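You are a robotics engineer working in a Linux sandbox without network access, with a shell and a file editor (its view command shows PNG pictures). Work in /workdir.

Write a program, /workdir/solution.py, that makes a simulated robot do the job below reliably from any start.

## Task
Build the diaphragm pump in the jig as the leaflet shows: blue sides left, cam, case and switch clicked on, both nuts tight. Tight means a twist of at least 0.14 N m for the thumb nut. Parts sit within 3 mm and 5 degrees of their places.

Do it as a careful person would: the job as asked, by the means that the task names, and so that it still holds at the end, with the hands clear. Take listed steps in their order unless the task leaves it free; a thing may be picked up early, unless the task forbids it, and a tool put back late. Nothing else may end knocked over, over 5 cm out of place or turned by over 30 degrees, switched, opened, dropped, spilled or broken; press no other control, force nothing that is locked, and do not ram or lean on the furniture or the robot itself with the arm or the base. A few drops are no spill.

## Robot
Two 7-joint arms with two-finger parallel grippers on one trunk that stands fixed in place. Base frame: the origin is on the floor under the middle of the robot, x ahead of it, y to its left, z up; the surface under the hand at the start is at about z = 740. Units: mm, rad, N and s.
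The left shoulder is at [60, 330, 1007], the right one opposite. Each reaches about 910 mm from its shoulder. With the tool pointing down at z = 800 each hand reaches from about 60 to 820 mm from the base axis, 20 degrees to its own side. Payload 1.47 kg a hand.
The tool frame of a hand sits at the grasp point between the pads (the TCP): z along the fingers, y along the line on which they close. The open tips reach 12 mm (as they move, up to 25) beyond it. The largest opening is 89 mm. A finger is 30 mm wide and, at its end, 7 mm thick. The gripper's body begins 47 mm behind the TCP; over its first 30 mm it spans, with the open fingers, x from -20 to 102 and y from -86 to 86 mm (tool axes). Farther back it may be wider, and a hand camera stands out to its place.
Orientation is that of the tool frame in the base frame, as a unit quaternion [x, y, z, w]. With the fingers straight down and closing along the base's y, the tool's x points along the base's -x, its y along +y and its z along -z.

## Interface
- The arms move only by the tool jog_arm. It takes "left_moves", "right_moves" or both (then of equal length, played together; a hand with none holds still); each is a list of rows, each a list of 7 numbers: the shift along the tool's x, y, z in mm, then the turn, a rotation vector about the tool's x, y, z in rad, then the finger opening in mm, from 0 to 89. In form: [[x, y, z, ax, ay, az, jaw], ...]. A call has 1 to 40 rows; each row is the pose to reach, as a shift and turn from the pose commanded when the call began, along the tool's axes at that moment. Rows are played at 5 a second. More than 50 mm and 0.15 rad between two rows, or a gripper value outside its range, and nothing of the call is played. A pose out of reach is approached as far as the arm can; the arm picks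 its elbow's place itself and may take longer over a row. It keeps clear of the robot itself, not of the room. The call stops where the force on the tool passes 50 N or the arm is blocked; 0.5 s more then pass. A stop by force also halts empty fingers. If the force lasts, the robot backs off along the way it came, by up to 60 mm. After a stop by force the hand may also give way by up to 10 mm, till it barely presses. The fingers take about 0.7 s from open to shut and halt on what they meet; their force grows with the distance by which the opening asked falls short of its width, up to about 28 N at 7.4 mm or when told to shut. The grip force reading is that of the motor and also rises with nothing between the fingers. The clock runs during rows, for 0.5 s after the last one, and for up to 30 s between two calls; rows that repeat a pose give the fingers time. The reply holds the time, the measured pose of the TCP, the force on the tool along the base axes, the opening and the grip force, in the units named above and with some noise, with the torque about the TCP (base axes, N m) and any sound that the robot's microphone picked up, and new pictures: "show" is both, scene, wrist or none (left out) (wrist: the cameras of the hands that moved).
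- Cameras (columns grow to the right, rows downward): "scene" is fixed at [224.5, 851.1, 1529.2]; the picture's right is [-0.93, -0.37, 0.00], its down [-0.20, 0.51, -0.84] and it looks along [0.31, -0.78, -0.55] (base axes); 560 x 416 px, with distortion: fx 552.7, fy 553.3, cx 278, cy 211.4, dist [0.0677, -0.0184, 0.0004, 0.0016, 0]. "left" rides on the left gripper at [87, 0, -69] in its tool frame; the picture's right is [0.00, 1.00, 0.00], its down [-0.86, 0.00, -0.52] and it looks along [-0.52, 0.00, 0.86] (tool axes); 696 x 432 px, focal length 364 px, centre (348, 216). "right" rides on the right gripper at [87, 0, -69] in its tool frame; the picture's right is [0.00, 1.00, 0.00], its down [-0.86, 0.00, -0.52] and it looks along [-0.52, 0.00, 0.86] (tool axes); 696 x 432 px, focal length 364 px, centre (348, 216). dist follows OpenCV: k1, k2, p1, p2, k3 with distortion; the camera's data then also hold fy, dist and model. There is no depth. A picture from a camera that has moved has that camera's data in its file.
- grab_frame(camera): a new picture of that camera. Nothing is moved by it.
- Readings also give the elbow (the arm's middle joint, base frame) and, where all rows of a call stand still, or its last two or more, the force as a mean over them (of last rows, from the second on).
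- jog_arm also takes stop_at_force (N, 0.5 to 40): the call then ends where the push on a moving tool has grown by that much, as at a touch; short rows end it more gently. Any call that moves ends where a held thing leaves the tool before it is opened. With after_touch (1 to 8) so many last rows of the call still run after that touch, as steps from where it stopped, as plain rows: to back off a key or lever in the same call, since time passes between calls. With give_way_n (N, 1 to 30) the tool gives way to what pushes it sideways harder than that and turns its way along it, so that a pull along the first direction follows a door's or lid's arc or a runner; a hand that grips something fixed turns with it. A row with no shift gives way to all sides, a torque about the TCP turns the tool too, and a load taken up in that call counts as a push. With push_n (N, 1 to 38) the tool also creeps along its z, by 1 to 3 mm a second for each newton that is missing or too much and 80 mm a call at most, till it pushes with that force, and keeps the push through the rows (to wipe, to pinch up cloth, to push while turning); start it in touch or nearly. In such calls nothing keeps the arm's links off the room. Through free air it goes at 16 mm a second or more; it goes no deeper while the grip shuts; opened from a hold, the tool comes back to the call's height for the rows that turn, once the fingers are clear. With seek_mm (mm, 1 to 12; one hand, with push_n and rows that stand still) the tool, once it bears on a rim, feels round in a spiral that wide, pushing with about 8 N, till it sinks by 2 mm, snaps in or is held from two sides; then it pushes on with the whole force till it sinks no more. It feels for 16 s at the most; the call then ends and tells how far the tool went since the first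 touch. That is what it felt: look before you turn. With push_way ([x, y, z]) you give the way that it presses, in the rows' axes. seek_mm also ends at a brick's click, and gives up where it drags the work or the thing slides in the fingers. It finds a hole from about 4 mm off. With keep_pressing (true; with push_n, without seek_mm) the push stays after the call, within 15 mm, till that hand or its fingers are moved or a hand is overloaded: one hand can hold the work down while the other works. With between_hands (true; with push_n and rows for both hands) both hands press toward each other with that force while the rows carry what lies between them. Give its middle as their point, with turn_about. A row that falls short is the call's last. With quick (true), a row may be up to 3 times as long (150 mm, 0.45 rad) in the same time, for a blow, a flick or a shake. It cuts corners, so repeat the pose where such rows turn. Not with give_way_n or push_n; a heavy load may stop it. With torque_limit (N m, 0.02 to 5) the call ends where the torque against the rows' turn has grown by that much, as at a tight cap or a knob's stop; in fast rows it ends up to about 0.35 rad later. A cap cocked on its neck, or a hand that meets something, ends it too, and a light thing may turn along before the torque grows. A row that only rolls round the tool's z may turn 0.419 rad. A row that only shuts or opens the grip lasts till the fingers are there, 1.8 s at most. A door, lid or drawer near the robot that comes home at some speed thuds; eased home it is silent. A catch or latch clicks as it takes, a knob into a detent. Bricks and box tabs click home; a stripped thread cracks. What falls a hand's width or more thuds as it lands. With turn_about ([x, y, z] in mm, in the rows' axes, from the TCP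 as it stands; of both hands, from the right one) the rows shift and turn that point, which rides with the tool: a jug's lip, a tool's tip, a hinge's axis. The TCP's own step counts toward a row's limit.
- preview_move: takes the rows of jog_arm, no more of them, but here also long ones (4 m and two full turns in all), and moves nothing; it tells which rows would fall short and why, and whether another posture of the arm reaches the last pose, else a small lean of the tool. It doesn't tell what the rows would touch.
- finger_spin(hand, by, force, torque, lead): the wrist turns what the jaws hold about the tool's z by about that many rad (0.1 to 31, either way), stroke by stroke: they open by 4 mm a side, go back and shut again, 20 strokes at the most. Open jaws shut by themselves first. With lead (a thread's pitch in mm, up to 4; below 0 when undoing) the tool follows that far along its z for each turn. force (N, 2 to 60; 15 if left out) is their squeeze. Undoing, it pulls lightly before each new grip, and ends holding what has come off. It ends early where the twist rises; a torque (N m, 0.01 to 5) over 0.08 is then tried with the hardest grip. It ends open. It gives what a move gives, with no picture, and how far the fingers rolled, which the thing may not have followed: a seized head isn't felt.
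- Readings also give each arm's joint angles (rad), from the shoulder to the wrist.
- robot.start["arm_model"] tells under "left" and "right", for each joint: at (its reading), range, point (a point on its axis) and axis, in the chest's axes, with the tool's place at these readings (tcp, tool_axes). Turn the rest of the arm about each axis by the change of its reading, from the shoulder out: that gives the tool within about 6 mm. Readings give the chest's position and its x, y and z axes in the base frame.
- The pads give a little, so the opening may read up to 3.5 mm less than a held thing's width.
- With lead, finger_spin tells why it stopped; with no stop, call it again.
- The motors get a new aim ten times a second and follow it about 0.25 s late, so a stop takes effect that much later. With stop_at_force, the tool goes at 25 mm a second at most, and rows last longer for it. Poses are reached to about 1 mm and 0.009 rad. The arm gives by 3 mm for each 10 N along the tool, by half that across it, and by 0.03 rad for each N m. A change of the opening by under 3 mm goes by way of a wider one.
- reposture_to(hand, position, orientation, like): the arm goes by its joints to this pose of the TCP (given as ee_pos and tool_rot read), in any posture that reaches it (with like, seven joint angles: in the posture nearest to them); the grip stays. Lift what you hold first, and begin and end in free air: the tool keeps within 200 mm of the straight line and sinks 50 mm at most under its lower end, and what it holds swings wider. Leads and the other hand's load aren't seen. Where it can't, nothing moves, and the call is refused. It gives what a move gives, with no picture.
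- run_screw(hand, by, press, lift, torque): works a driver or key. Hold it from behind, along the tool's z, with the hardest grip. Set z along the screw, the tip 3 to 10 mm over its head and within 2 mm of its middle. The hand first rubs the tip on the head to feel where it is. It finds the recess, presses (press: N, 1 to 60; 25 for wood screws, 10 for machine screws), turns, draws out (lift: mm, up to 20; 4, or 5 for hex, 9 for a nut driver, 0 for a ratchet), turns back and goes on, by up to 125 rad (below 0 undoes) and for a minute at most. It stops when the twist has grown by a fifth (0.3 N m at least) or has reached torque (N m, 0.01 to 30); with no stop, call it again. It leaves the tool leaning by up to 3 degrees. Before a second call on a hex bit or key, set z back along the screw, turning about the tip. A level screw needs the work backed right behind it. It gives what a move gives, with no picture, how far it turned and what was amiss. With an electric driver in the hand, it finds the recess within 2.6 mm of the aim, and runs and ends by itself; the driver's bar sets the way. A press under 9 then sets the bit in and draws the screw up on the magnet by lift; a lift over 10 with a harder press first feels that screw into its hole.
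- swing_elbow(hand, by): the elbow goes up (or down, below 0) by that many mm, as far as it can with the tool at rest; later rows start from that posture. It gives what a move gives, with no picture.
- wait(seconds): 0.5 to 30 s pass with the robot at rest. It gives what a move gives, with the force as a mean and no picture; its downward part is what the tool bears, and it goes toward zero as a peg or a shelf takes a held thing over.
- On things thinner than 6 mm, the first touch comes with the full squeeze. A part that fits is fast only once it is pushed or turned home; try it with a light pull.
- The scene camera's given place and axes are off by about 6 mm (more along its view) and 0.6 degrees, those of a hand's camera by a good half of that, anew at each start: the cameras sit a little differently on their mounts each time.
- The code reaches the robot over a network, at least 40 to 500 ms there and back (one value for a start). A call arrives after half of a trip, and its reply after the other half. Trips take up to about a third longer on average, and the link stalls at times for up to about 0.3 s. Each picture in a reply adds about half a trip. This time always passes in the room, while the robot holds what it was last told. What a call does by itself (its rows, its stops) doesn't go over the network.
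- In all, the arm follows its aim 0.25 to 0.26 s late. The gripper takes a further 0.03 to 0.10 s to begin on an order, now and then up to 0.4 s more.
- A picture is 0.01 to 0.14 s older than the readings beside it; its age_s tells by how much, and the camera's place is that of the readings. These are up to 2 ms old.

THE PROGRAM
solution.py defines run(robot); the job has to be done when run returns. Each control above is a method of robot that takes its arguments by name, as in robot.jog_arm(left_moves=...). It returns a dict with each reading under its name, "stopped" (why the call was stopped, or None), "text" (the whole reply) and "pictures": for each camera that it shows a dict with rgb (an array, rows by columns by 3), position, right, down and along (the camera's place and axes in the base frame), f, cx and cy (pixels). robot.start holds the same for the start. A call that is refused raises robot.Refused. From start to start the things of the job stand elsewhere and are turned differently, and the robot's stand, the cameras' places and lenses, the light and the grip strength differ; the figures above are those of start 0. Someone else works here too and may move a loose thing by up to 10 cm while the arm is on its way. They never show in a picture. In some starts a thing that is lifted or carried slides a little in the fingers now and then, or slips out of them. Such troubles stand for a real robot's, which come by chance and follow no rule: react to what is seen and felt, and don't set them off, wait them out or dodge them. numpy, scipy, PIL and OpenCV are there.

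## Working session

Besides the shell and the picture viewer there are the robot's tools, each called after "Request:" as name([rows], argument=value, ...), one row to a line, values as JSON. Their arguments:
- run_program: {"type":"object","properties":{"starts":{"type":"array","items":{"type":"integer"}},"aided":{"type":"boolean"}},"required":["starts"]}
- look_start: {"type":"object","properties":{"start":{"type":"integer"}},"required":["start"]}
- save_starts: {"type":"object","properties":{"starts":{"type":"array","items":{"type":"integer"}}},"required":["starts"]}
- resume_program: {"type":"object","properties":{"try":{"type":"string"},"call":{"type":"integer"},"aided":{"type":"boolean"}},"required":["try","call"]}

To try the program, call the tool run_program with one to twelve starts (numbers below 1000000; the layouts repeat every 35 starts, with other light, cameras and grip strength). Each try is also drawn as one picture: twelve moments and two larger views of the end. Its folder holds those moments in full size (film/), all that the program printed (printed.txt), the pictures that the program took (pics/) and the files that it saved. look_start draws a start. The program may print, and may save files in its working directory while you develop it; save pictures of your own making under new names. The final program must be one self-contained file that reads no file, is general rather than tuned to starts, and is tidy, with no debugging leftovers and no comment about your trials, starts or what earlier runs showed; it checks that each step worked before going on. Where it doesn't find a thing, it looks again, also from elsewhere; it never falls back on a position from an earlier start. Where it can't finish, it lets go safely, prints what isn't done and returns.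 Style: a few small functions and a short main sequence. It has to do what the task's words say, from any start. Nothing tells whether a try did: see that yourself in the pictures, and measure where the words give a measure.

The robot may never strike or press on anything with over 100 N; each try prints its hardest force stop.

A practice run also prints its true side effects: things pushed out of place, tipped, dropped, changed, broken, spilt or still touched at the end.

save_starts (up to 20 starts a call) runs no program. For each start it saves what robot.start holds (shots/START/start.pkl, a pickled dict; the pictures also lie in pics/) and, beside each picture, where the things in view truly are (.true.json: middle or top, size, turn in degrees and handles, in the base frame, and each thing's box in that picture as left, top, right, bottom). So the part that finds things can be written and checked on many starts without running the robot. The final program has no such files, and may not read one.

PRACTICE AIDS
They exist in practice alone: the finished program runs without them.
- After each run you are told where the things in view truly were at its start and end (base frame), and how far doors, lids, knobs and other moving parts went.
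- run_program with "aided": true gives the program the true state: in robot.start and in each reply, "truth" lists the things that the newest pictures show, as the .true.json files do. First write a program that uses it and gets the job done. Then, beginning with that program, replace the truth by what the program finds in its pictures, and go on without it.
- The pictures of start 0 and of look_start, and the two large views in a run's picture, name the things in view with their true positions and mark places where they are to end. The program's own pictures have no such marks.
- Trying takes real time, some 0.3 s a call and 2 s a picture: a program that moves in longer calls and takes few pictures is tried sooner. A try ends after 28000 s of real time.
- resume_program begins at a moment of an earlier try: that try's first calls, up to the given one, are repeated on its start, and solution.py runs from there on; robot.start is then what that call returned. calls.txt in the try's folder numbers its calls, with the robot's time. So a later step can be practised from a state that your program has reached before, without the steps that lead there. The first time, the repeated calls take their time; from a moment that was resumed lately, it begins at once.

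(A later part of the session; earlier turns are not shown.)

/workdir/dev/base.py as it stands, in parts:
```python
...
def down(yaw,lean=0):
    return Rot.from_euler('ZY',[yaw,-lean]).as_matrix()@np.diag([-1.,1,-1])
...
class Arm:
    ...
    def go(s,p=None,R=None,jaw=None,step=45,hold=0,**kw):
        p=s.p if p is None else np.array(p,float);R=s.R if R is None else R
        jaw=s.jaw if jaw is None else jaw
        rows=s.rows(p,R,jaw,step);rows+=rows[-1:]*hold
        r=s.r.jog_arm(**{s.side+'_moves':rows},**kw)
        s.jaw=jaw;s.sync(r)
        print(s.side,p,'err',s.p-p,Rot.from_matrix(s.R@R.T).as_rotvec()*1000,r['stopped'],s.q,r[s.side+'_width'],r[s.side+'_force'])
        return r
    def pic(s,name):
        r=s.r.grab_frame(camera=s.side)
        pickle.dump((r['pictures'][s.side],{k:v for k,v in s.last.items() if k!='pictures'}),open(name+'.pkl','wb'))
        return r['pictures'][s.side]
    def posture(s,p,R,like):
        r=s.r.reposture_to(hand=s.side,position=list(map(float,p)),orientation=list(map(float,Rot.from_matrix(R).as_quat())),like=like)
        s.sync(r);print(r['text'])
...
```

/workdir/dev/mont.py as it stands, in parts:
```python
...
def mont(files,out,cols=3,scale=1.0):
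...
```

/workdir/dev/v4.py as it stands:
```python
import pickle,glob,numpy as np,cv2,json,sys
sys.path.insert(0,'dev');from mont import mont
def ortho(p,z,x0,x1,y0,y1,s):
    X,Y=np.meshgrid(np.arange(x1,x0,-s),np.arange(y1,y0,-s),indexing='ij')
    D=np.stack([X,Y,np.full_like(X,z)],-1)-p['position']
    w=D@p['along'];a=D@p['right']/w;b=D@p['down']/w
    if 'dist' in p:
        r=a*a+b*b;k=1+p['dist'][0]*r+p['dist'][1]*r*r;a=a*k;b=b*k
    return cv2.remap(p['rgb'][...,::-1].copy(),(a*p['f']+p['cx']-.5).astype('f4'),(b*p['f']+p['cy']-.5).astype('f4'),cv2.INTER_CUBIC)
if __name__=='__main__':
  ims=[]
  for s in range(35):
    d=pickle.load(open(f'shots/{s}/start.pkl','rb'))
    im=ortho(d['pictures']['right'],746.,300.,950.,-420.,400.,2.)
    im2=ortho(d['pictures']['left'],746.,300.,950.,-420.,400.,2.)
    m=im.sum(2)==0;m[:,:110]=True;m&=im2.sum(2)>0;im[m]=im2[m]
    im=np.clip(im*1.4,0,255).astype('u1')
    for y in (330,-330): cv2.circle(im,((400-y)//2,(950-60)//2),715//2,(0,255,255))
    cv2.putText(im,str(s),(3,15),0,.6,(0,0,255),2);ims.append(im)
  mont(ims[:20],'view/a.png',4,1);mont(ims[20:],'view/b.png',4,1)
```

View /workdir/view/a.png

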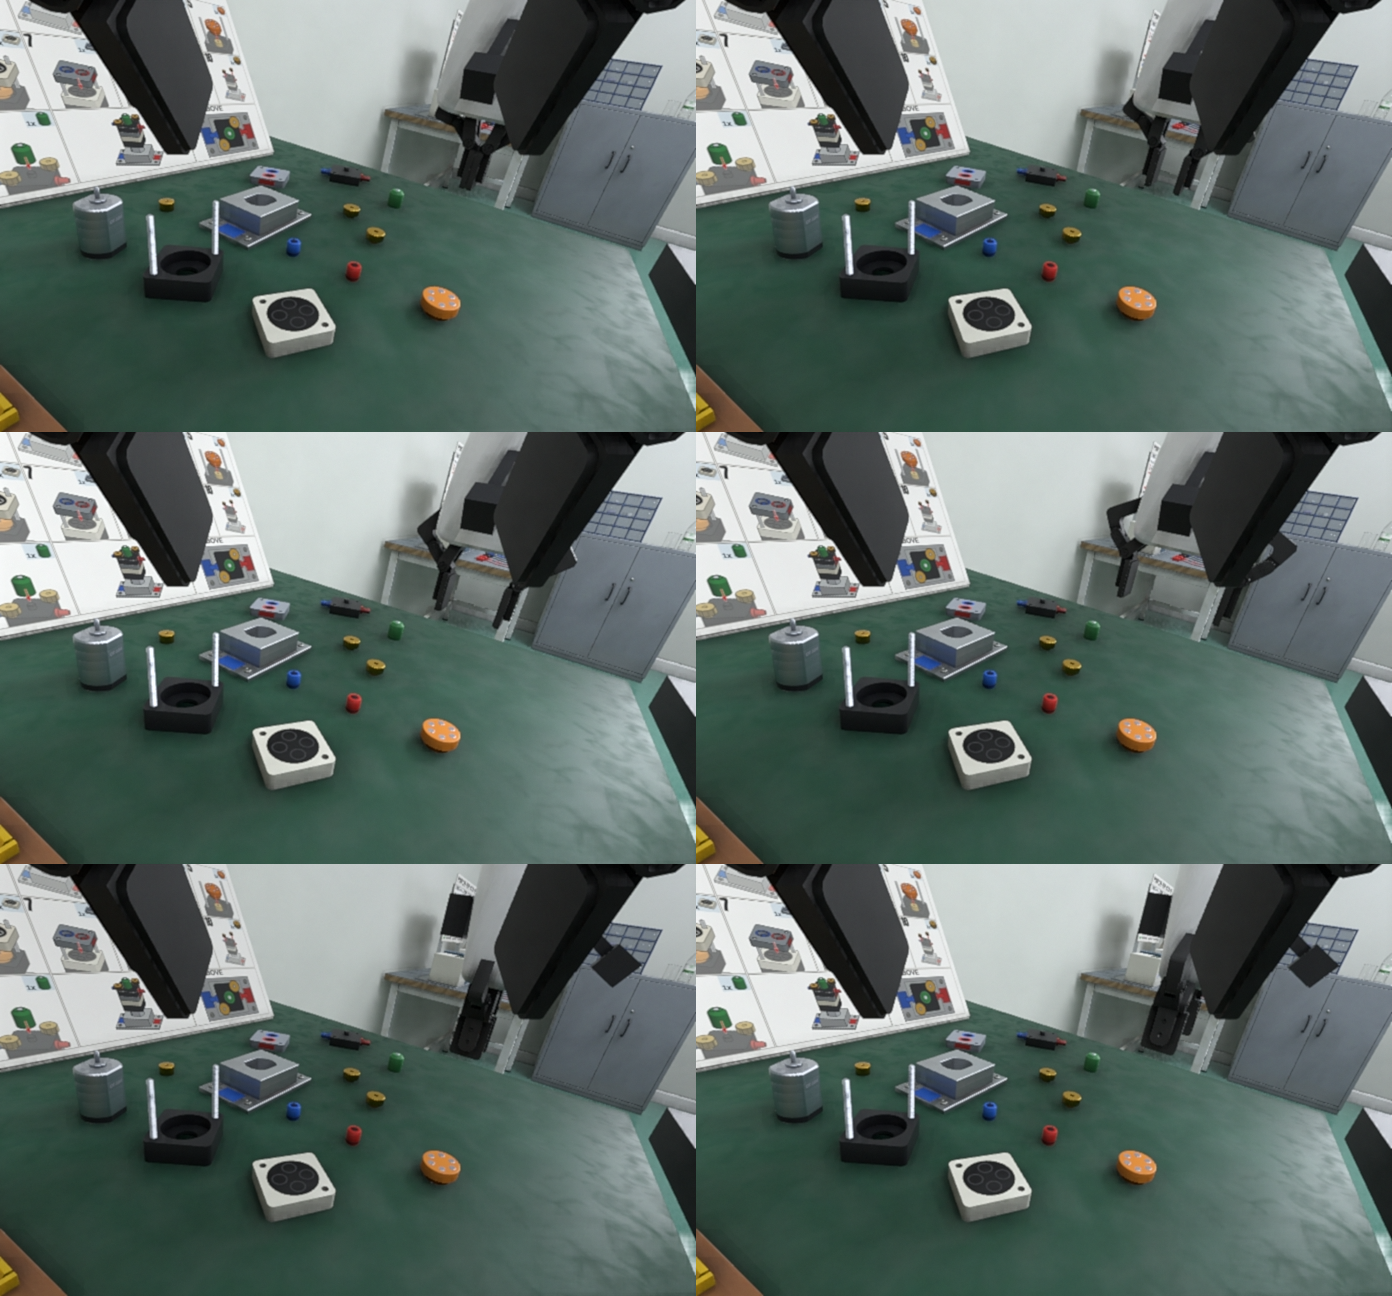

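```bash
cd /workdir; cat > dev/v5.py <<'E'
import pickle,glob,numpy as np,cv2,json,sys
sys.path.insert(0,'dev');from mont import mont
from v4 import ortho
def grid(p,z,c,half=70.,s=.2):
    im=ortho(p,float(z),c[0]-half,c[0]+half,c[1]-half,c[1]+half,s)
    for k in np.arange(-half,half+1,10):
        a=int((half-k)/s)
        for j in np.arange(-half,half+1,10):
            cv2.circle(im,(a,int((half-j)/s)),1,(255,0,255),-1)
        cv2.putText(im,str(int(k)),(a-8,10),0,.35,(0,255,255));cv2.putText(im,str(int(k)),(0,a+3),0,.35,(0,255,255))
    return im
if __name__=='__main__':
    L=lambda n:pickle.load(open(f'runs/005_start0/{n}.pkl','rb'))[0]
    mont([grid(L(n),z,(655,-30)) for z in (745,770) for n in ('jig_right_1','jig_right_9')],'view/a.png',2)
E
python3 dev/v5.py
```

```text
(no output)
```

View /workdir/view/a.png

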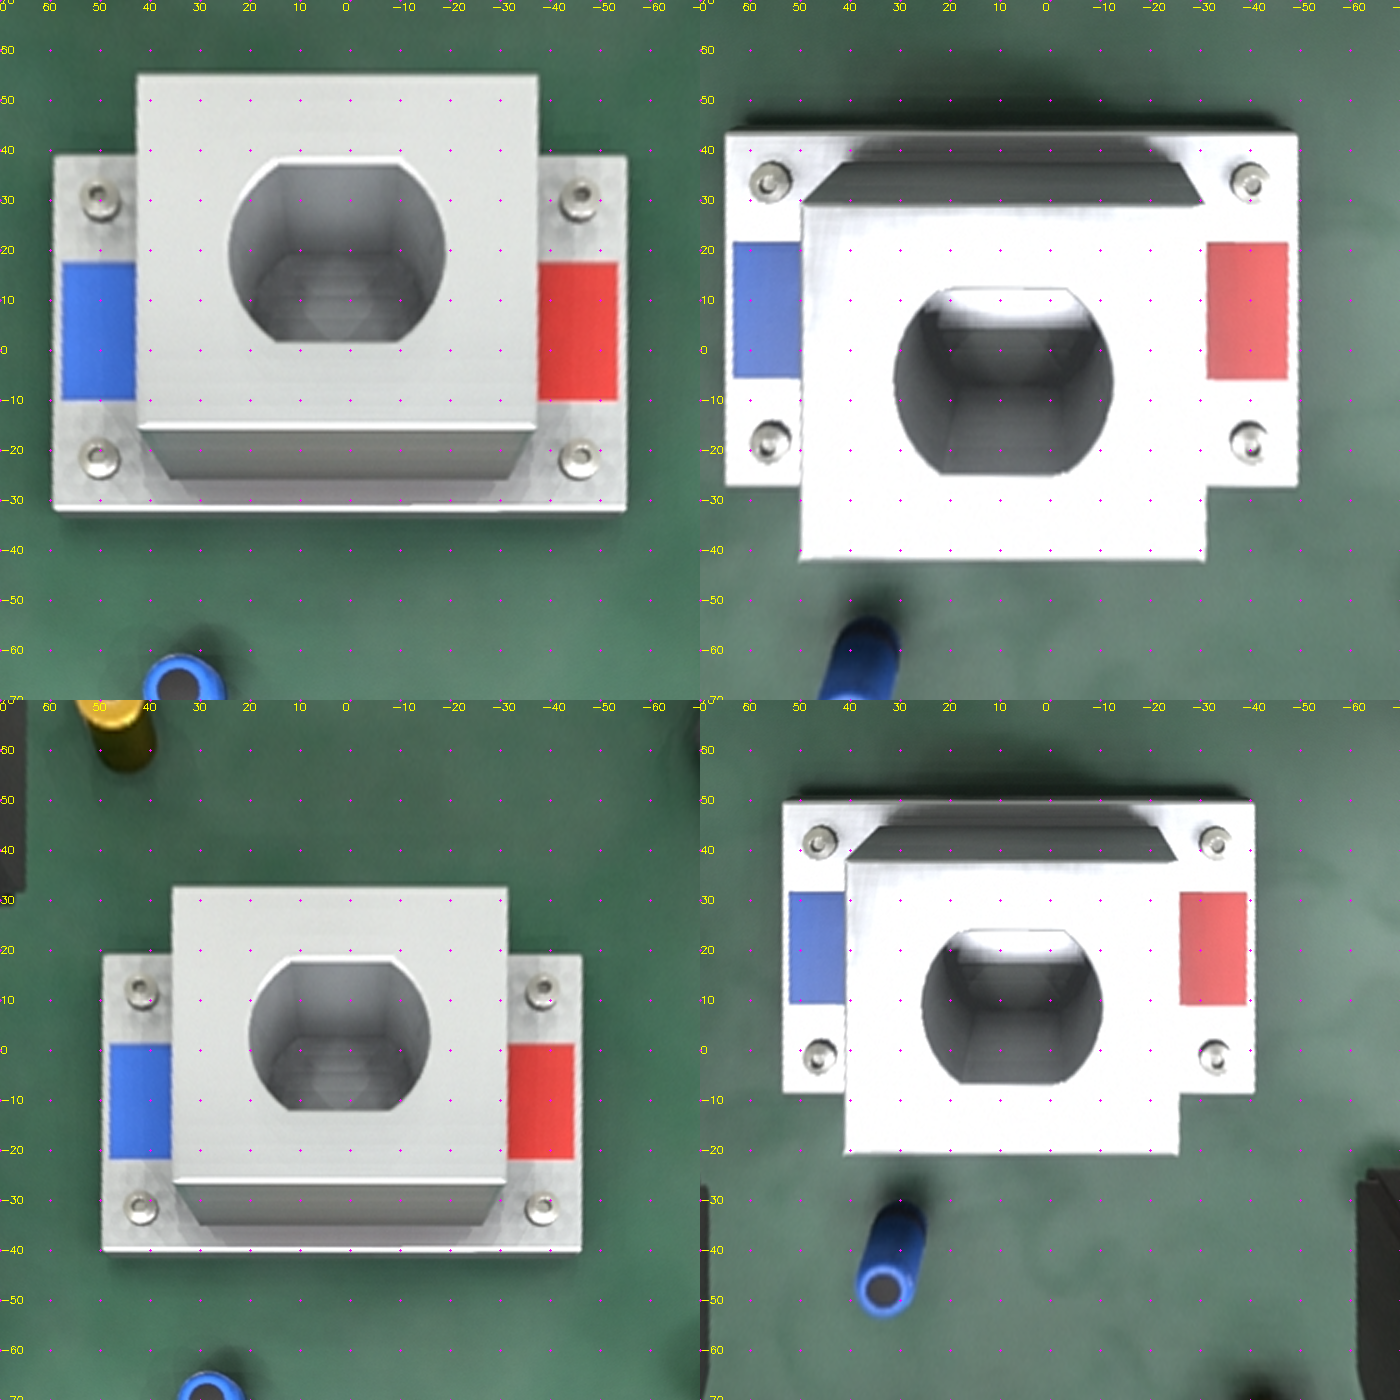

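```bash
cd /workdir; cat > dev/edge.py <<'E'
import numpy as np,cv2,pickle,glob
from scipy.spatial.transform import Rotation as Rot
from scipy.optimize import least_squares
np.set_printoptions(precision=2,suppress=True,linewidth=170)
def camT(p,he):
    R=np.stack([p['right'],p['down'],p['along']],1);U,_,V=np.linalg.svd(R);R=U@V
    return p['position']+R@he[:3],R@Rot.from_rotvec(he[3:6]/100).as_matrix(),p['f']*(1+(he[6]/100 if len(he)>6 else 0))
def proj(p,he,P):
    t,R,f=camT(p,he);C=(P-t)@R
    return C[:,:2]/C[:,2:]*f+[p['cx']-.5,p['cy']-.5]
def seg(a,b,n=12,m=.08):
    a=np.array(a,float);b=np.array(b,float);t=np.linspace(m,1-m,n)[:,None]
    return np.stack([a+(b-a)*t,a+(b-a)*(t+1e-3)],1)
def arc(c,r,a0=0,a1=2*np.pi,n=24):
    t=(np.arange(n)+.5)/n*(a1-a0)+a0
    f=lambda t:np.stack([c[0]+r*np.cos(t),c[1]+r*np.sin(t),c[2]+0*t],1)
    return np.stack([f(t),f(t+1e-3)],1)
def rect(x0,x1,y0,y1,z,n=12,m=.08):
    c=[(x0,y0,z),(x1,y0,z),(x1,y1,z),(x0,y1,z)]
    return np.concatenate([seg(c[i],c[(i+1)%4],n,m) for i in range(4)])
def flatted(r,h,z):
    w=np.sqrt(r*r-h*h);a=np.arccos(h/r)
    return np.concatenate([seg((h,-w,z),(h,w,z),8),arc((0,0,z),r,a,np.pi-a,14),seg((-h,w,z),(-h,-w,z),8),arc((0,0,z),r,np.pi+a,2*np.pi-a,14)])
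def place(E,x,y,z,yaw):
    return E@Rot.from_euler('z',yaw).as_matrix().T+[x,y,z]
def find(p,he,E,w):
    if 'lin' not in p: p['lin']=p['rgb'].astype('f4')
    a=proj(p,he,E[:,0]);t=proj(p,he,E[:,1])-a;t/=np.linalg.norm(t,axis=1)[:,None];n=t[:,::-1]*[1,-1]
    s=np.arange(-w-1,w+1.01,.25)
    pr=0
    for o in (-1,0,1):
        q=(a[:,None]+n[:,None]*s[:,None]+t[:,None]*o).astype('f4')
        pr=pr+cv2.remap(p['lin'],q[...,0],q[...,1],cv2.INTER_CUBIC)/3
    g=np.linalg.norm(pr[:,6:]-pr[:,:-6],axis=2);s=s[3:-3]
    k=np.argmax((g*np.exp(-.5*(s/w)**2))[:,1:-1],1)+1;i=np.arange(len(k))
    l,c,r=g[i,k-1],g[i,k],g[i,k+1]
    d=s[k]+.25*np.clip(.5*(r-l)/np.maximum(2*c-l-r,1e-6),-1,1)
    ok=(c>8)&(k>1)&(k<len(s)-2)&(a>3).all(1)&(a<[692,428]).all(1)
    return a+n*d[:,None],n,ok
def fit(pics,model,x0,ws=(8,5,3,2,2),free=None,prior=None):
    """model(x,k)->(he,edges)"""
    x=np.array(x0,float);free=np.arange(len(x)) if free is None else np.array(free)
    for w in ws:
        M=[find(p,*model(x,k),w) for k,p in enumerate(pics)]
        def res(v,split=False):
            y=x.copy();y[free]=v;o=[]
            for k,(p,(q,n,ok)) in enumerate(zip(pics,M)):
                he,E=model(y,k);o.append((((proj(p,he,E[:,0])-q)*n).sum(1))[ok])
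            if split:return o
            if prior:o.append(prior(y))
            return np.concatenate(o)
        x[free]=least_squares(res,x[free],loss='cauchy',f_scale=w/5,x_scale='jac',max_nfev=15).x
    return x,[np.median(abs(r)) for r in res(x[free],True)]
def draw(p,he,E,s=3,pad=25):
    a=proj(p,he,E[:,0]);lo=np.maximum(a.min(0)-pad,0).astype(int);hi=np.minimum(a.max(0)+pad,[695,431]).astype(int)
    im=cv2.resize(p['rgb'][lo[1]:hi[1],lo[0]:hi[0],::-1].copy(),None,fx=s,fy=s,interpolation=cv2.INTER_CUBIC)
    for u in a: cv2.circle(im,tuple(np.round(((u-lo+.5)*s-.5)*16).astype(int)),12,(255,0,255),-1,cv2.LINE_AA,4)
    return im[::-1,::-1].copy()
E
cat > dev/j1.py <<'E'
import sys;sys.path.insert(0,'dev')
from edge import *;from mont import mont
def jig(g):
    bx,by,bz,px,py,pz,r,h,ax,ay=g
    return np.concatenate([rect(-bx,bx,-by,by,bz),rect(-px,px,-py,py,pz,16),flatted(r,h,bz)]+[seg(a,b,6) for s in(1,-1) for a,b in (((-ax,s*ay,pz),(ax,s*ay,pz)),((ax,s*ay,pz),(ax,s*44,pz)),((-ax,s*ay,pz),(-ax,s*44,pz)))])
for side in ('right','left'):
  fs=sorted(glob.glob(f'runs/005_start0/jig_{side}*'),key=lambda f:int(f.split('_')[-1][:-4]))
  D=[pickle.load(open(f,'rb')) for f in fs];pics=[d[0] for d in D]
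  x0=[0]*7+[661,-24.5,740,0]+[30,34,28,36,58,4,18,15.5,14,56]
  model=lambda x,k:(x[:7],place(jig(x[11:]),*x[7:11]))
  x,r=fit(pics,model,x0,(12,8,5),free=[0,1,2,3,4,5,7,8,9,10])
  x,r=fit(pics,model,x,(4,3,2,2),free=[i for i in range(21) if i not in(6,16)])
  print(x,np.array(r))
  pickle.dump(x[:6],open(f'dev/he0_{side}.pkl','wb'))
  x2,r=fit(pics,model,x,(2,2),free=[i for i in range(21) if i!=16]);print(x2,np.array(r))
  for p in pics:
    y,r=fit([p],model,x,(2,2),free=[7,8,9,10]);print(((y-x)[7:11])*[1,1,1,57.3],np.array(r))
  if side=='right':mont([draw(p,*model(x,0),2) for p in pics[:12]],'view/a.png',3,.9)
E
time python3 dev/j1.py
```

```text
[  2.03   1.02   0.14  -0.53   0.48  -0.02   0.   660.82 -24.96 740.7    0.    30.15  34.05  28.08  36.01  57.83   4.    18.43  15.37  13.9   55.98] [0.21 0.18 0.2  0.19 0.23 0.44 0.3  0.22 0.26 0.29 0.22 0.27 0.21]
[  2.03   1.02   0.11  -0.53   0.48  -0.02   0.03 660.82 -24.96 740.69   0.    30.15  34.05  28.07  36.01  57.82   4.    18.43  15.37  13.9   55.98] [0.21 0.18 0.2  0.19 0.23 0.44 0.3  0.22 0.26 0.3  0.22 0.26 0.2 ]
[-0.29 -0.1   0.31 -0.03] [0.2]
[ 0.12 -0.    0.08  0.06] [0.16]
[ 0.12 -0.04 -0.14  0.  ] [0.2]
[-0.09  0.01  0.04 -0.  ] [0.17]
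[0.02 0.01 0.19 0.02] [0.16]
[ 0.05  0.09 -0.22  0.03] [0.3]
[ 0.15 -0.05 -0.02 -0.04] [0.23]
[-0.2   0.12  0.24 -0.06] [0.22]
[ 0.07 -0.03 -0.02  0.15] [0.21]
[-0.12  0.   -0.29 -0.05] [0.27]
[-0.13  0.11  0.37 -0.04] [0.19]
[-0.05  0.11 -0.25  0.01] [0.14]
[-0.34 -0.03  0.    0.  ] [0.24]
[  1.85   2.67   4.74  -0.3   -0.04  -0.59   0.   659.76 -25.05 741.94   0.    30.15  34.08  27.94  35.97  57.85   4.    18.42  15.35  13.91  55.92] [0.23 0.2  0.17 0.23 0.23 0.53 0.3  0.25 0.58 0.21 0.22 0.35]
[  1.85   2.67   4.42  -0.3   -0.03  -0.59   0.24 659.76 -25.05 741.94   0.    30.14  34.07  27.95  35.94  57.82   4.    18.42  15.34  13.91  55.89] [0.22 0.2  0.17 0.23 0.25 0.52 0.3  0.24 0.56 0.18 0.23 0.36]
[-0.37  0.01  0.61 -0.01] [0.21]
[-0.01 -0.04  0.1   0.04] [0.18]
[-0.03 -0.04 -0.03  0.03] [0.16]
[ 0.04  0.01 -0.    0.02] [0.23]
[ 0.07  0.12 -0.26  0.02] [0.22]
[ 0.24 -0.06 -0.24 -0.06] [0.23]
[-0.15  0.04  0.06 -0.1 ] [0.22]
[-0.07 -0.06  0.31 -0.03] [0.23]
[ 0.16  0.17 -0.32 -0.01] [0.31]
[-0.11 -0.04  0.02 -0.01] [0.18]
[ 0.08 -0.2   0.02  0.01] [0.14]
[-0.16  0.2   0.29 -0.  ] [0.25]
real	0m23.592s
user	0m30.305s
sys	0m0.708s
```

```bash
cd /workdir; cat > dev/j2.py <<'E'
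import sys;sys.path.insert(0,'dev')
from edge import *;from mont import mont
def load(f):
    p,r=pickle.load(open(f,'rb'))
    side='left' if np.linalg.norm(p['position']-r['left_ee_pos'])<130 else 'right'
    he=pickle.load(open(f'dev/he0_{side}.pkl','rb'))
    p['position']=p['position']+([-.85,0,.9-1.7] if side=='right' else [.2,0,-2.])*np.ones(3)*[1,1,0]+[0,0,1.3 if side=='right' else .06]
    t,R,f=camT(p,he);p['position']=t;p['right'],p['down'],p['along']=R.T
    return p
def rsq(h,r,z):
    E=[]
    for k in range(4):
        E+=[place(np.concatenate([seg((h,-h+r,z),(h,h-r,z),12),arc((h-r,h-r,z),r,0,np.pi/2,3)]),0,0,0,k*np.pi/2)]
    return np.concatenate(E)
def holes(d,r,z): return np.concatenate([arc((d,-d,z),r,n=12),arc((-d,d,z),r,n=12)])
def holes2(d,r,z): return np.concatenate([arc((d,d,z),r,n=12),arc((-d,-d,z),r,n=12)])
A=lambda r,z,c=(0,0):arc((*c,z),r)
cat=np.concatenate
M={'blue_inlet_valve4':([587,5,756,0],[4],lambda g:A(g[0],0)),
'red_outlet_valve5':([517,0,756,0],[4],lambda g:A(g[0],0)),
'brass_cam7':([754,30,751,0],[8,2.2],lambda g:cat([A(g[0],0),A(g[1],0)])),
'thumb_nut9':([534,-88,754,0],[11,2.7],lambda g:cat([A(g[0],0),A(g[1],0)])),
'thumb_nut10':([591,-129,754,0],[11,2.7],lambda g:cat([A(g[0],0),A(g[1],0)])),
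'pressure_switch11':([562,-219,766,0],[3.5],lambda g:A(g[0],0)),
'diaphragm_holder2':([521,93,754,np.radians(146)],[26,5,19.5,3,20],lambda g:cat([rsq(g[0],g[1],0),holes2(g[2],g[3],0),A(g[4],0)])),
'valve_plate3':([747,-146,752,np.radians(117)],[26,5,19.5,3,11,10,7.4],lambda g:cat([rsq(g[0],g[1],0),holes2(g[2],g[3],0)]+[A(r,0,(s*g[4],0)) for r in g[5:7] for s in(1,-1)])),
'pump_head6':([673,-258,755,np.radians(-154)],[26,5,19.5,3],lambda g:cat([rsq(g[0],g[1],0),holes2(g[2],g[3],0)])),
'crank_case8':([625,106,762,np.radians(34)],[26,5,18,8,-12],lambda g:cat([rsq(g[0],g[1],0),A(g[2],0),A(g[3],g[4])])),
'large_motor0':([715,124,790,np.radians(113-90)],[17.5,15,6,3],lambda g:cat([flatted(g[0],g[1],0),A(g[2],g[3])])),
}
if __name__=='__main__':
  ims=[]
  for n,(x0,g0,f) in M.items():
    pics=[load(f'runs/004_start0/{n}_{k}.pkl') for k in (0,1)]
    model=lambda x,k:(np.zeros(6),place(f(x[4:]),*x[:4]))
    rnd=x0[3]==0
    x,r=fit(pics,model,x0+g0,(5,3),free=([0,1] if 'cam' in n else [0,1,2])+([] if rnd else [3]))
    x,r=fit(pics,model,x,(3,2,2),free=[i for i in range(len(x)) if not(rnd and i==3) and not('cam' in n and i==2)])
    print(n,x[:3],np.degrees(x[3]).round(1),x[4:],np.array(r))
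    ims.append(cv2.resize(d:=draw(pics[0],*model(x,0),3),None,fx=440/max(d.shape),fy=440/max(d.shape)))
  mont(ims,'view/a.png',4)
E
python3 dev/j2.py
```

```text
blue_inlet_valve4 [586.94   4.86 756.01] 0.0 [3.98] [0.22 0.28]
red_outlet_valve5 [516.94   0.05 756.03] 0.0 [3.93] [0.06 0.03]
brass_cam7 [753.76  29.52 751.  ] 0.0 [8.35 1.7 ] [0.1 0.2]
thumb_nut9 [534.44 -88.75 754.17] 0.0 [10.57  2.69] [0.13 0.09]
thumb_nut10 [ 590.5  -129.77  754.13] 0.0 [10.58  2.7 ] [0.12 0.15]
pressure_switch11 [ 562.19 -218.87  766.64] 0.0 [3.51] [0.23 0.44]
diaphragm_holder2 [520.97  92.57 753.79] 145.7 [26.27  4.92 19.02  2.75 20.22] [0.09 0.1 ]
valve_plate3 [ 746.74 -146.66  751.73] 117.4 [26.15  4.85 19.    2.8  11.01  9.98  7.24] [0.16 0.17]
pump_head6 [ 673.29 -258.34  756.11] -154.1 [26.    4.87 18.98  2.76] [0.11 0.16]
crank_case8 [624.41 106.22 760.43] 34.6 [ 26.01   5.13  17.61   8.87 -12.55] [0.28 0.28]
large_motor0 [714.61 123.44 789.06] 23.9 [18.02 14.83  6.42  3.82] [0.2  0.25]
```

View /workdir/view/a.png

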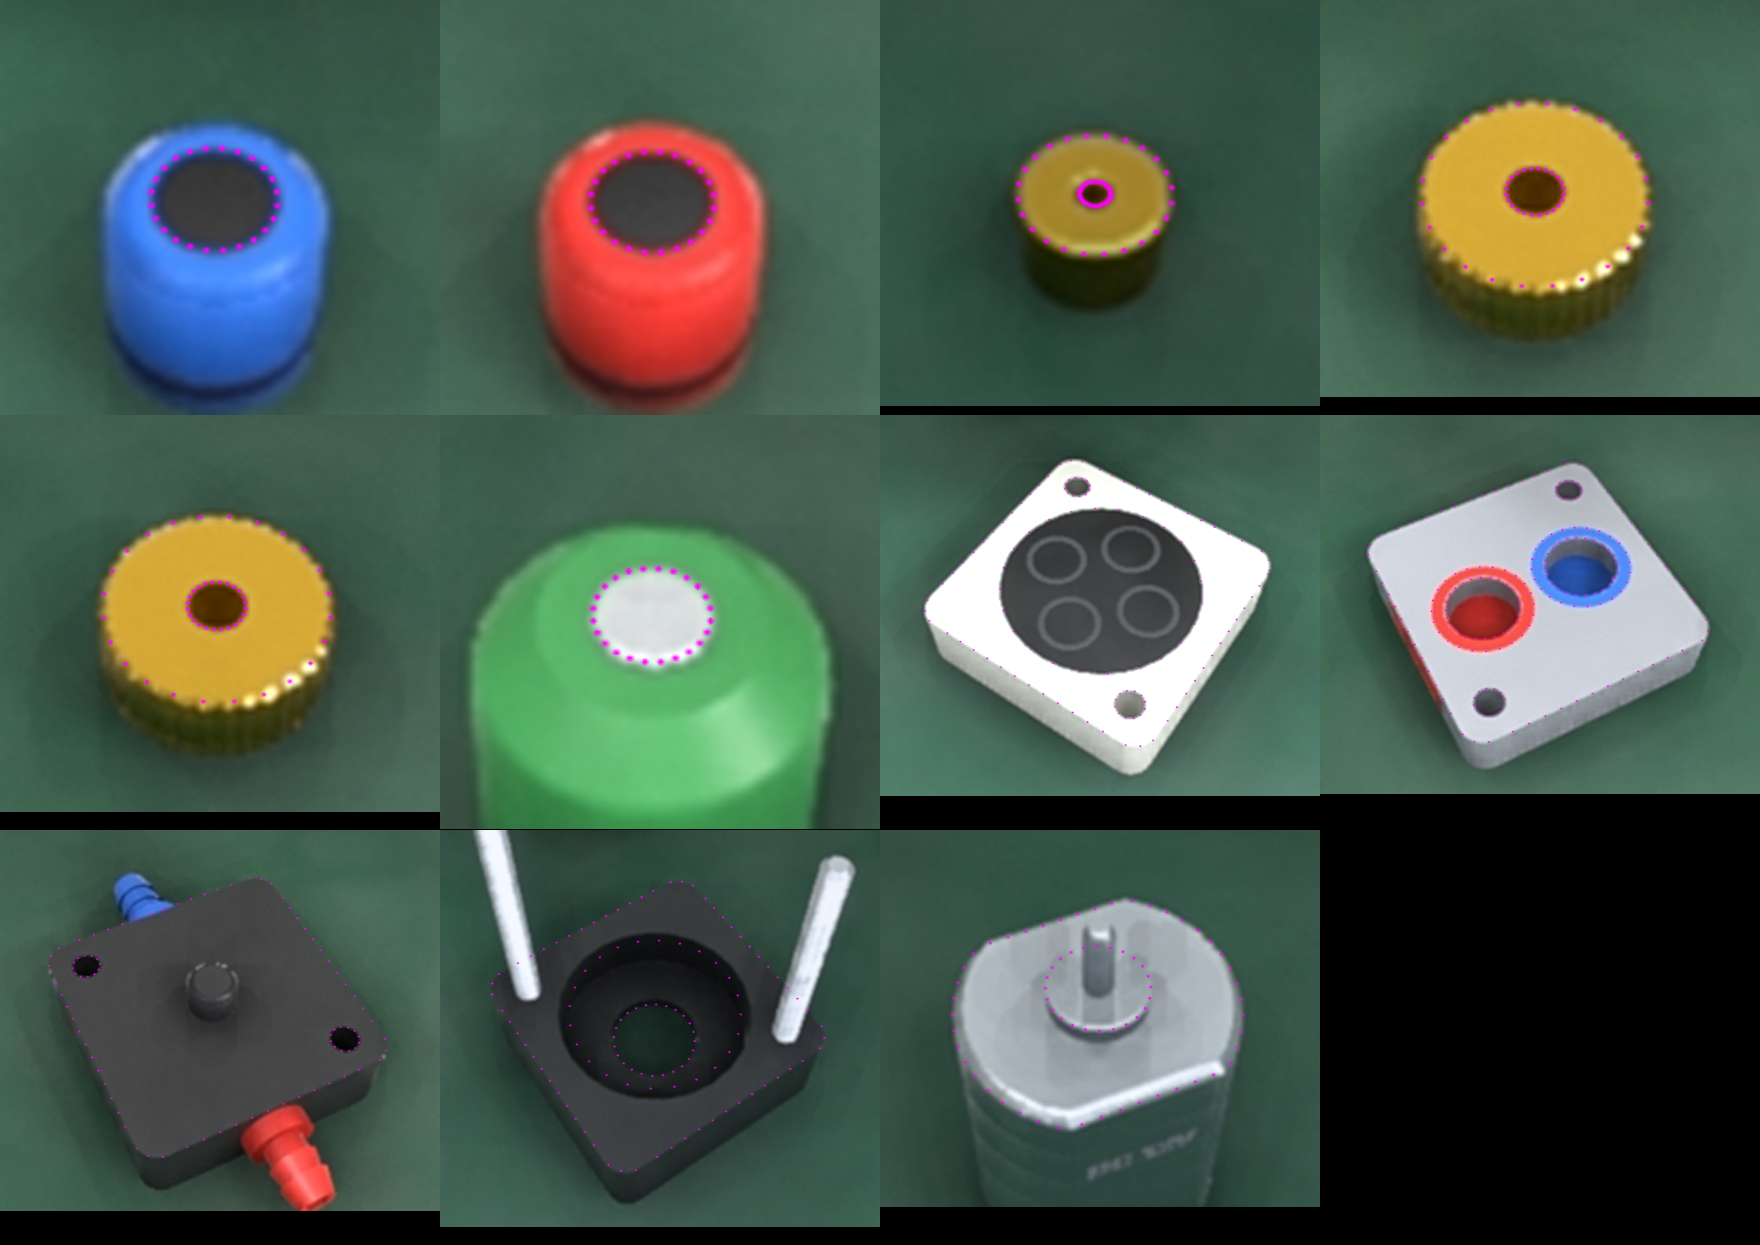

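```bash
cd /workdir; cat > dev/c1.py <<'E'
import sys;sys.path.insert(0,'dev')
from edge import *;from mont import mont
import json
# colour statistics at the true places
def feat(rgb):
    f=np.log(cv2.GaussianBlur(rgb.astype('f4'),(0,0),.6)+8)
    F=np.stack([f.mean(2),f[...,0]-f[...,1],f[...,2]-f[...,1]],-1)
    return F
S={}
def ringp(r,z,c=(0,0),n=8): return arc((*c,z),r,n=n)[:,0]
PT={'large motor':{'motor':ringp(11,50)},'wobble plate':{'orange':np.r_[ringp(15,17),ringp(4,17)]},'diaphragm holder':{'white':ringp(23,14,n=4)*[1.1,1.1,1],'disc':ringp(5,14)},
'valve plate':{'grey':np.array([[0,17,12],[0,-17,12],[-18,18,12],[18,-18,12]])},'blue inlet valve':{'blue':ringp(5.5,14)},'red outlet valve':{'red':ringp(5.5,14)},
'pump head':{'head':ringp(15,16)},'brass cam':{'cam':ringp(5,11)},'crank case':{'case':ringp(23,21)},'thumb nut':{'nut':ringp(7,14)},'pressure switch':{'green':ringp(7,24)}}
mats=[]
for s in range(35):
    d=pickle.load(open(f'shots/{s}/start.pkl','rb'))
    for side in('left','right'):
        p=d['pictures'][side];F=feat(p['rgb'])
        T=json.load(open(f'shots/{s}/pics/000_{side}.true.json'))['things']
        G=np.array([[x,y,740.] for x in range(400,750,10) for y in range(-200,230,10)])
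        u=proj(p,np.zeros(6),G);u=u[(u>0).all(1)&(u<[695,280]).all(1)].astype(int)
        m=np.median(F[u[:,1],u[:,0]],0);mats.append(m)
        S.setdefault('mat',[]).extend(F[u[:,1],u[:,0]][::40]-m)
        for t in T:
            if t['name'] in PT and 'box' in t:
                for c,P in PT[t['name']].items():
                    u=proj(p,np.zeros(6),place(P,*t['centre'][:2],740,np.radians(t['yaw'])))
                    if (u>0).all() and (u<[695,280]).all():
                        u=u.round().astype(int);S.setdefault(c,[]).append(np.median(F[u[:,1],u[:,0]],0)-m)
print('mat abs',np.percentile(mats,[0,10,50,90,100],axis=0).T)
im=np.full((700,1400,3),255,'u1');rng=np.random.default_rng(1)
for k,(c,v) in enumerate(S.items()):
    v=np.array(v);print(c,len(v),*np.percentile(v,[5,25,50,75,95],axis=0).T)
    col=tuple(int(x) for x in rng.integers(0,220,3));cv2.putText(im,c,(5,15+15*k),0,.5,col,2)
    for x in v:
        cv2.circle(im,(int(250+x[1]*200),int(350-x[2]*200)),2,col,-1);cv2.circle(im,(int(950+x[1]*200),int(400-x[0]*200)),2,col,-1)
cv2.imwrite('view/a.png',im)
E
python3 dev/c1.py
```

```text
mat abs [[ 3.83  4.08  4.31  4.49  4.62]
 [-0.41 -0.37 -0.32 -0.27 -0.23]
 [-0.29 -0.24 -0.2  -0.12  0.  ]]
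mat 1882 [-0.3  -0.07  0.    0.07  0.6 ] [-0.08 -0.04 -0.    0.04  0.33] [-0.04 -0.02  0.    0.02  0.18]
orange 33 [0.44 0.51 0.54 0.57 0.64] [0.58 0.72 0.76 0.8  0.83] [-0.64 -0.61 -0.53 -0.42 -0.21]
white 49 [0.56 0.96 1.06 1.12 1.19] [0.28 0.31 0.35 0.37 0.37] [0.1  0.11 0.12 0.14 0.19]
disc 54 [-0.35 -0.26 -0.21 -0.16 -0.06] [0.31 0.33 0.35 0.36 0.37] [0.15 0.16 0.17 0.18 0.18]
blue 43 [-0.19 -0.04  0.1   0.22  0.37] [-0.2  -0.12 -0.08 -0.05  0.01] [0.16 0.41 0.64 0.7  0.74]
red 36 [-0.21 -0.13 -0.05  0.07  0.16] [0.33 0.88 1.11 1.28 1.42] [0.01 0.04 0.07 0.09 0.1 ]
nut 113 [-0.13  0.08  0.16  0.24  0.33] [0.42 0.52 0.55 0.58 0.59] [-0.9  -0.84 -0.76 -0.65 -0.49]
head 24 [-0.26 -0.24 -0.21 -0.19 -0.07] [0.31 0.32 0.33 0.35 0.35] [0.16 0.17 0.18 0.18 0.19]
green 47 [0.05 0.23 0.33 0.4  0.52] [-0.29 -0.22 -0.18 -0.14 -0.03] [-0.31 -0.27 -0.23 -0.19 -0.04]
motor 21 [0.63 0.69 0.72 0.78 0.81] [0.26 0.29 0.3  0.32 0.33] [0.15 0.17 0.17 0.18 0.2 ]
case 27 [-0.51 -0.37 -0.31 -0.28 -0.26] [0.27 0.31 0.32 0.34 0.35] [0.14 0.16 0.17 0.17 0.19]
grey 19 [0.72 0.75 0.77 0.8  0.81] [0.28 0.3  0.32 0.32 0.34] [0.19 0.2  0.21 0.21 0.22]
cam 4 [0.02 0.14 0.2  0.25 0.35] [0.46 0.5  0.52 0.54 0.55] [-0.78 -0.75 -0.69 -0.57 -0.42]
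```

View /workdir/view/a.png

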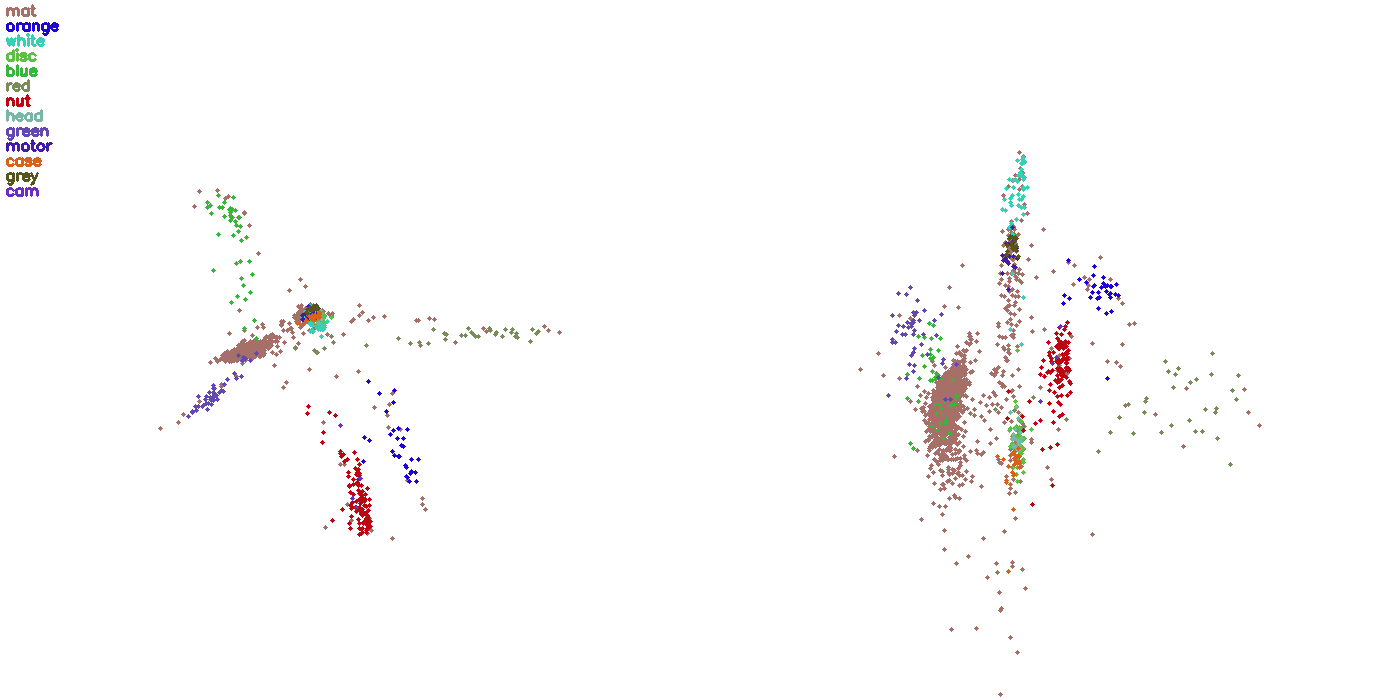

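```bash
cd /workdir; cat dev/base.py > solution.py; cat >> solution.py <<'E'
def run(robot):
    L=Arm(robot,'left')
    L.posture([450,330,950],down(0),[-0.9,.8,1.3,2.0,-.9,1.1,-2.3])
    L.go([610,20,880],down(0),hold=2)
    p0=L.p.copy()
    for ax,st in ((0,.2),(1,.2),(2,1.)):
        for k in range(14):
            d=[0,0,0];d[ax]=st if k<10 else -st
            r=robot.jog_arm(left_moves=[d+[0,0,0,89]]);print(ax,np.array(r['left_ee_pos'])-p0,r['left_tool_rot'],r['left_joint angles'])
    r=robot.wait(seconds=2);print(np.array(r['left_ee_pos'])-p0)
    r=robot.grab_frame(camera='left');print(r.keys(),r['text'])
E
```

```text
(no output)
```

Request:
run_program(starts=[17], aided=true)

```text
start 17: the program ran to its end; ended at 44 s after 46 calls; force stops 0; side effects: none; picture: runs/006_start17/film.png
truly, at the start (base frame, mm): large motor middle [581.0, -147.0, 772.0], turned -167.0 degrees; wobble plate middle [671.0, 69.0, 748.0], turned 80.0 degrees; diaphragm holder middle [473.0, 26.0, 747.0], turned 2.0 degrees; valve plate middle [593.0, -245.0, 746.0], turned -8.0 degrees; blue inlet valve middle [664.0, 234.0, 748.0], turned 18.0 degrees; red outlet valve middle [526.0, -102.0, 748.0], turned 91.0 degrees; pump head middle [700.0, -178.0, 751.0], turned -130.0 degrees; brass cam middle [533.0, 98.0, 745.0], turned -111.0 degrees; crank case middle [634.0, 159.0, 775.0], turned -76.0 degrees; thumb nut middle [563.0, -87.0, 747.0], turned -178.0 degrees; thumb nut middle [617.0, -80.0, 747.0], turned 100.0 degrees; pressure switch middle [372.0, -151.0, 753.0], turned -121.0 degrees; short intake tube middle [662.0, 365.0, 760.0]; leaded lamp plate middle [717.0, 355.0, 770.0], turned -90.0 degrees; piped bottle collar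 middle [693.0, 392.0, 770.0], turned -90.0 degrees; short feed tube middle [719.0, 400.0, 773.0]
truly, at the end (base frame, mm): large motor middle [581.0, -147.0, 772.0], turned -167.0 degrees; wobble plate middle [671.0, 69.0, 748.0], turned 80.0 degrees; diaphragm holder middle [473.0, 26.0, 747.0], turned 2.0 degrees; valve plate middle [593.0, -245.0, 746.0], turned -8.0 degrees; blue inlet valve middle [664.0, 234.0, 748.0], turned 18.0 degrees; red outlet valve middle [526.0, -102.0, 748.0], turned 91.0 degrees; pump head middle [700.0, -178.0, 751.0], turned -130.0 degrees; brass cam middle [533.0, 98.0, 745.0], turned -111.0 degrees; crank case middle [634.0, 159.0, 775.0], turned -76.0 degrees; thumb nut middle [563.0, -87.0, 747.0], turned -178.0 degrees; thumb nut middle [617.0, -80.0, 747.0], turned 100.0 degrees; pressure switch middle [372.0, -151.0, 753.0], turned -121.0 degrees; pump leaflet middle [876.0, 41.0, 873.0], turned -93.0 degrees; piped intake weight middle [657.0, 314.0, 757.0], turned 90.0 degrees; short intake tube middle [662.0, 365.0, 760.0]; short feed tube middle [719.0, 400.0, 773.0]
1.0, 0.0, 0.001] [-0.257, 1.199, 1.447, 1.339, -1.182, 1.541, -2.087]
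1 [-0.4  0.3  1.7] [0.0, 1.0, 0.0, 0.001] [-0.26, 1.197, 1.449, 1.34, -1.182, 1.543, -2.089]
1 [-0.3  0.5  0.9] [0.0, 1.0, 0.0, 0.001] [-0.26, 1.199, 1.447, 1.342, -1.182, 1.541, -2.087]
1 [-0.4  0.4  0.9] [0.0, 1.0, 0.0, 0.001] [-0.26, 1.199, 1.447, 1.342, -1.182, 1.541, -2.087]
1 [-0.3  0.4  0.9] [0.0, 1.0, 0.0, 0.001] [-0.26, 1.199, 1.447, 1.342, -1.182, 1.541, -2.087]
1 [-0.3  0.4  0.9] [0.0, 1.0, 0.0, 0.001] [-0.26, 1.199, 1.447, 1.342, -1.182, 1.541, -2.087]
1 [-0.3  0.4  0.9] [0.0, 1.0, 0.0, 0.001] [-0.26, 1.199, 1.447, 1.342, -1.182, 1.541, -2.087]
1 [0.7 1.2 0.6] [0.0, 1.0, 0.0, 0.001] [-0.26, 1.197, 1.447, 1.34, -1.182, 1.541, -2.091]
1 [0.6 1.2 0.6] [0.0, 1.0, 0.0, 0.001] [-0.26, 1.197, 1.447, 1.34, -1.182, 1.541, -2.091]
1 [0.7 0.3 0.6] [0.0, 1.0, 0.0, 0.001] [-0.257, 1.199, 1.445, 1.337, -1.182, 1.541, -2.091]
1 [0.6 0.2 0.6] [0.0, 1.0, 0.0, 0.001] [-0.257, 1.199, 1.445, 1.337, -1.182, 1.541, -2.091]
1 [ 0.6  0.4 -0.4] [0.0, 1.0, 0.0, 0.001] [-0.257, 1.199, 1.443, 1.339, -1.182, 1.539, -2.091]
2 [-0.6  0.5 -1.5] [0.0, 1.0, 0.0, 0.001] [-0.26, 1.199, 1.443, 1.346, -1.182, 1.536, -2.087]
2 [-1.5  0.2 -2.9] [0.0, 1.0, 0.0, 0.001] [-0.262, 1.201, 1.443, 1.351, -1.183, 1.532, -2.084]
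2 [-1.2  0.2 -3.4] [0.0, 1.0, 0.0, 0.001] [-0.264, 1.201, 1.442, 1.353, -1.183, 1.532, -2.084]
2 [-0.3  0.2 -4. ] [0.0, 1.0, 0.0, 0.001] [-0.26, 1.201, 1.44, 1.347, -1.183, 1.532, -2.087]
2 [-0.2  0.2 -3.9] [0.0, 1.0, 0.0, 0.001] [-0.26, 1.201, 1.44, 1.347, -1.183, 1.532, -2.087]
2 [-0.4  0.4 -5.9] [0.0, 1.0, 0.0, 0.001] [-0.262, 1.204, 1.438, 1.349, -1.185, 1.529, -2.086]
2 [-0.5  0.2 -5.7] [0.0, 1.0, 0.0, 0.001] [-0.262, 1.203, 1.438, 1.349, -1.185, 1.529, -2.086]
2 [ 0.3  0.2 -6.4] [0.0, 1.0, 0.0, 0.001] [-0.26, 1.204, 1.436, 1.347, -1.185, 1.527, -2.087]
2 [-0.4  0.5 -7.9] [0.0, 1.0, 0.0, 0.001] [-0.262, 1.204, 1.435, 1.353, -1.185, 1.524, -2.086]
2 [-0.2  0.2 -9.2] [0.0, 1.0, 0.0, 0.001] [-0.262, 1.206, 1.433, 1.353, -1.187, 1.522, -2.086]
2 [-0.2  0.2 -9.1] [0.0, 1.0, 0.0, 0.001] [-0.262, 1.206, 1.433, 1.353, -1.187, 1.522, -2.086]
2 [-0.1 -0.8 -8. ] [0.0, 1.0, 0.0, 0.001] [-0.258, 1.204, 1.433, 1.349, -1.185, 1.524, -2.086]
2 [ 0.   0.4 -7. ] [0.0, 1.0, 0.0, 0.001] [-0.262, 1.203, 1.435, 1.351, -1.183, 1.524, -2.086]
2 [-0.4  0.2 -5.4] [0.0, 1.0, 0.0, 0.001] [-0.262, 1.201, 1.435, 1.349, -1.182, 1.527, -2.087]
[-0.3  0.2 -5.2]
dict_keys(['stopped', 'text', 'taken', 'truth', 'pictures']) taken
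```

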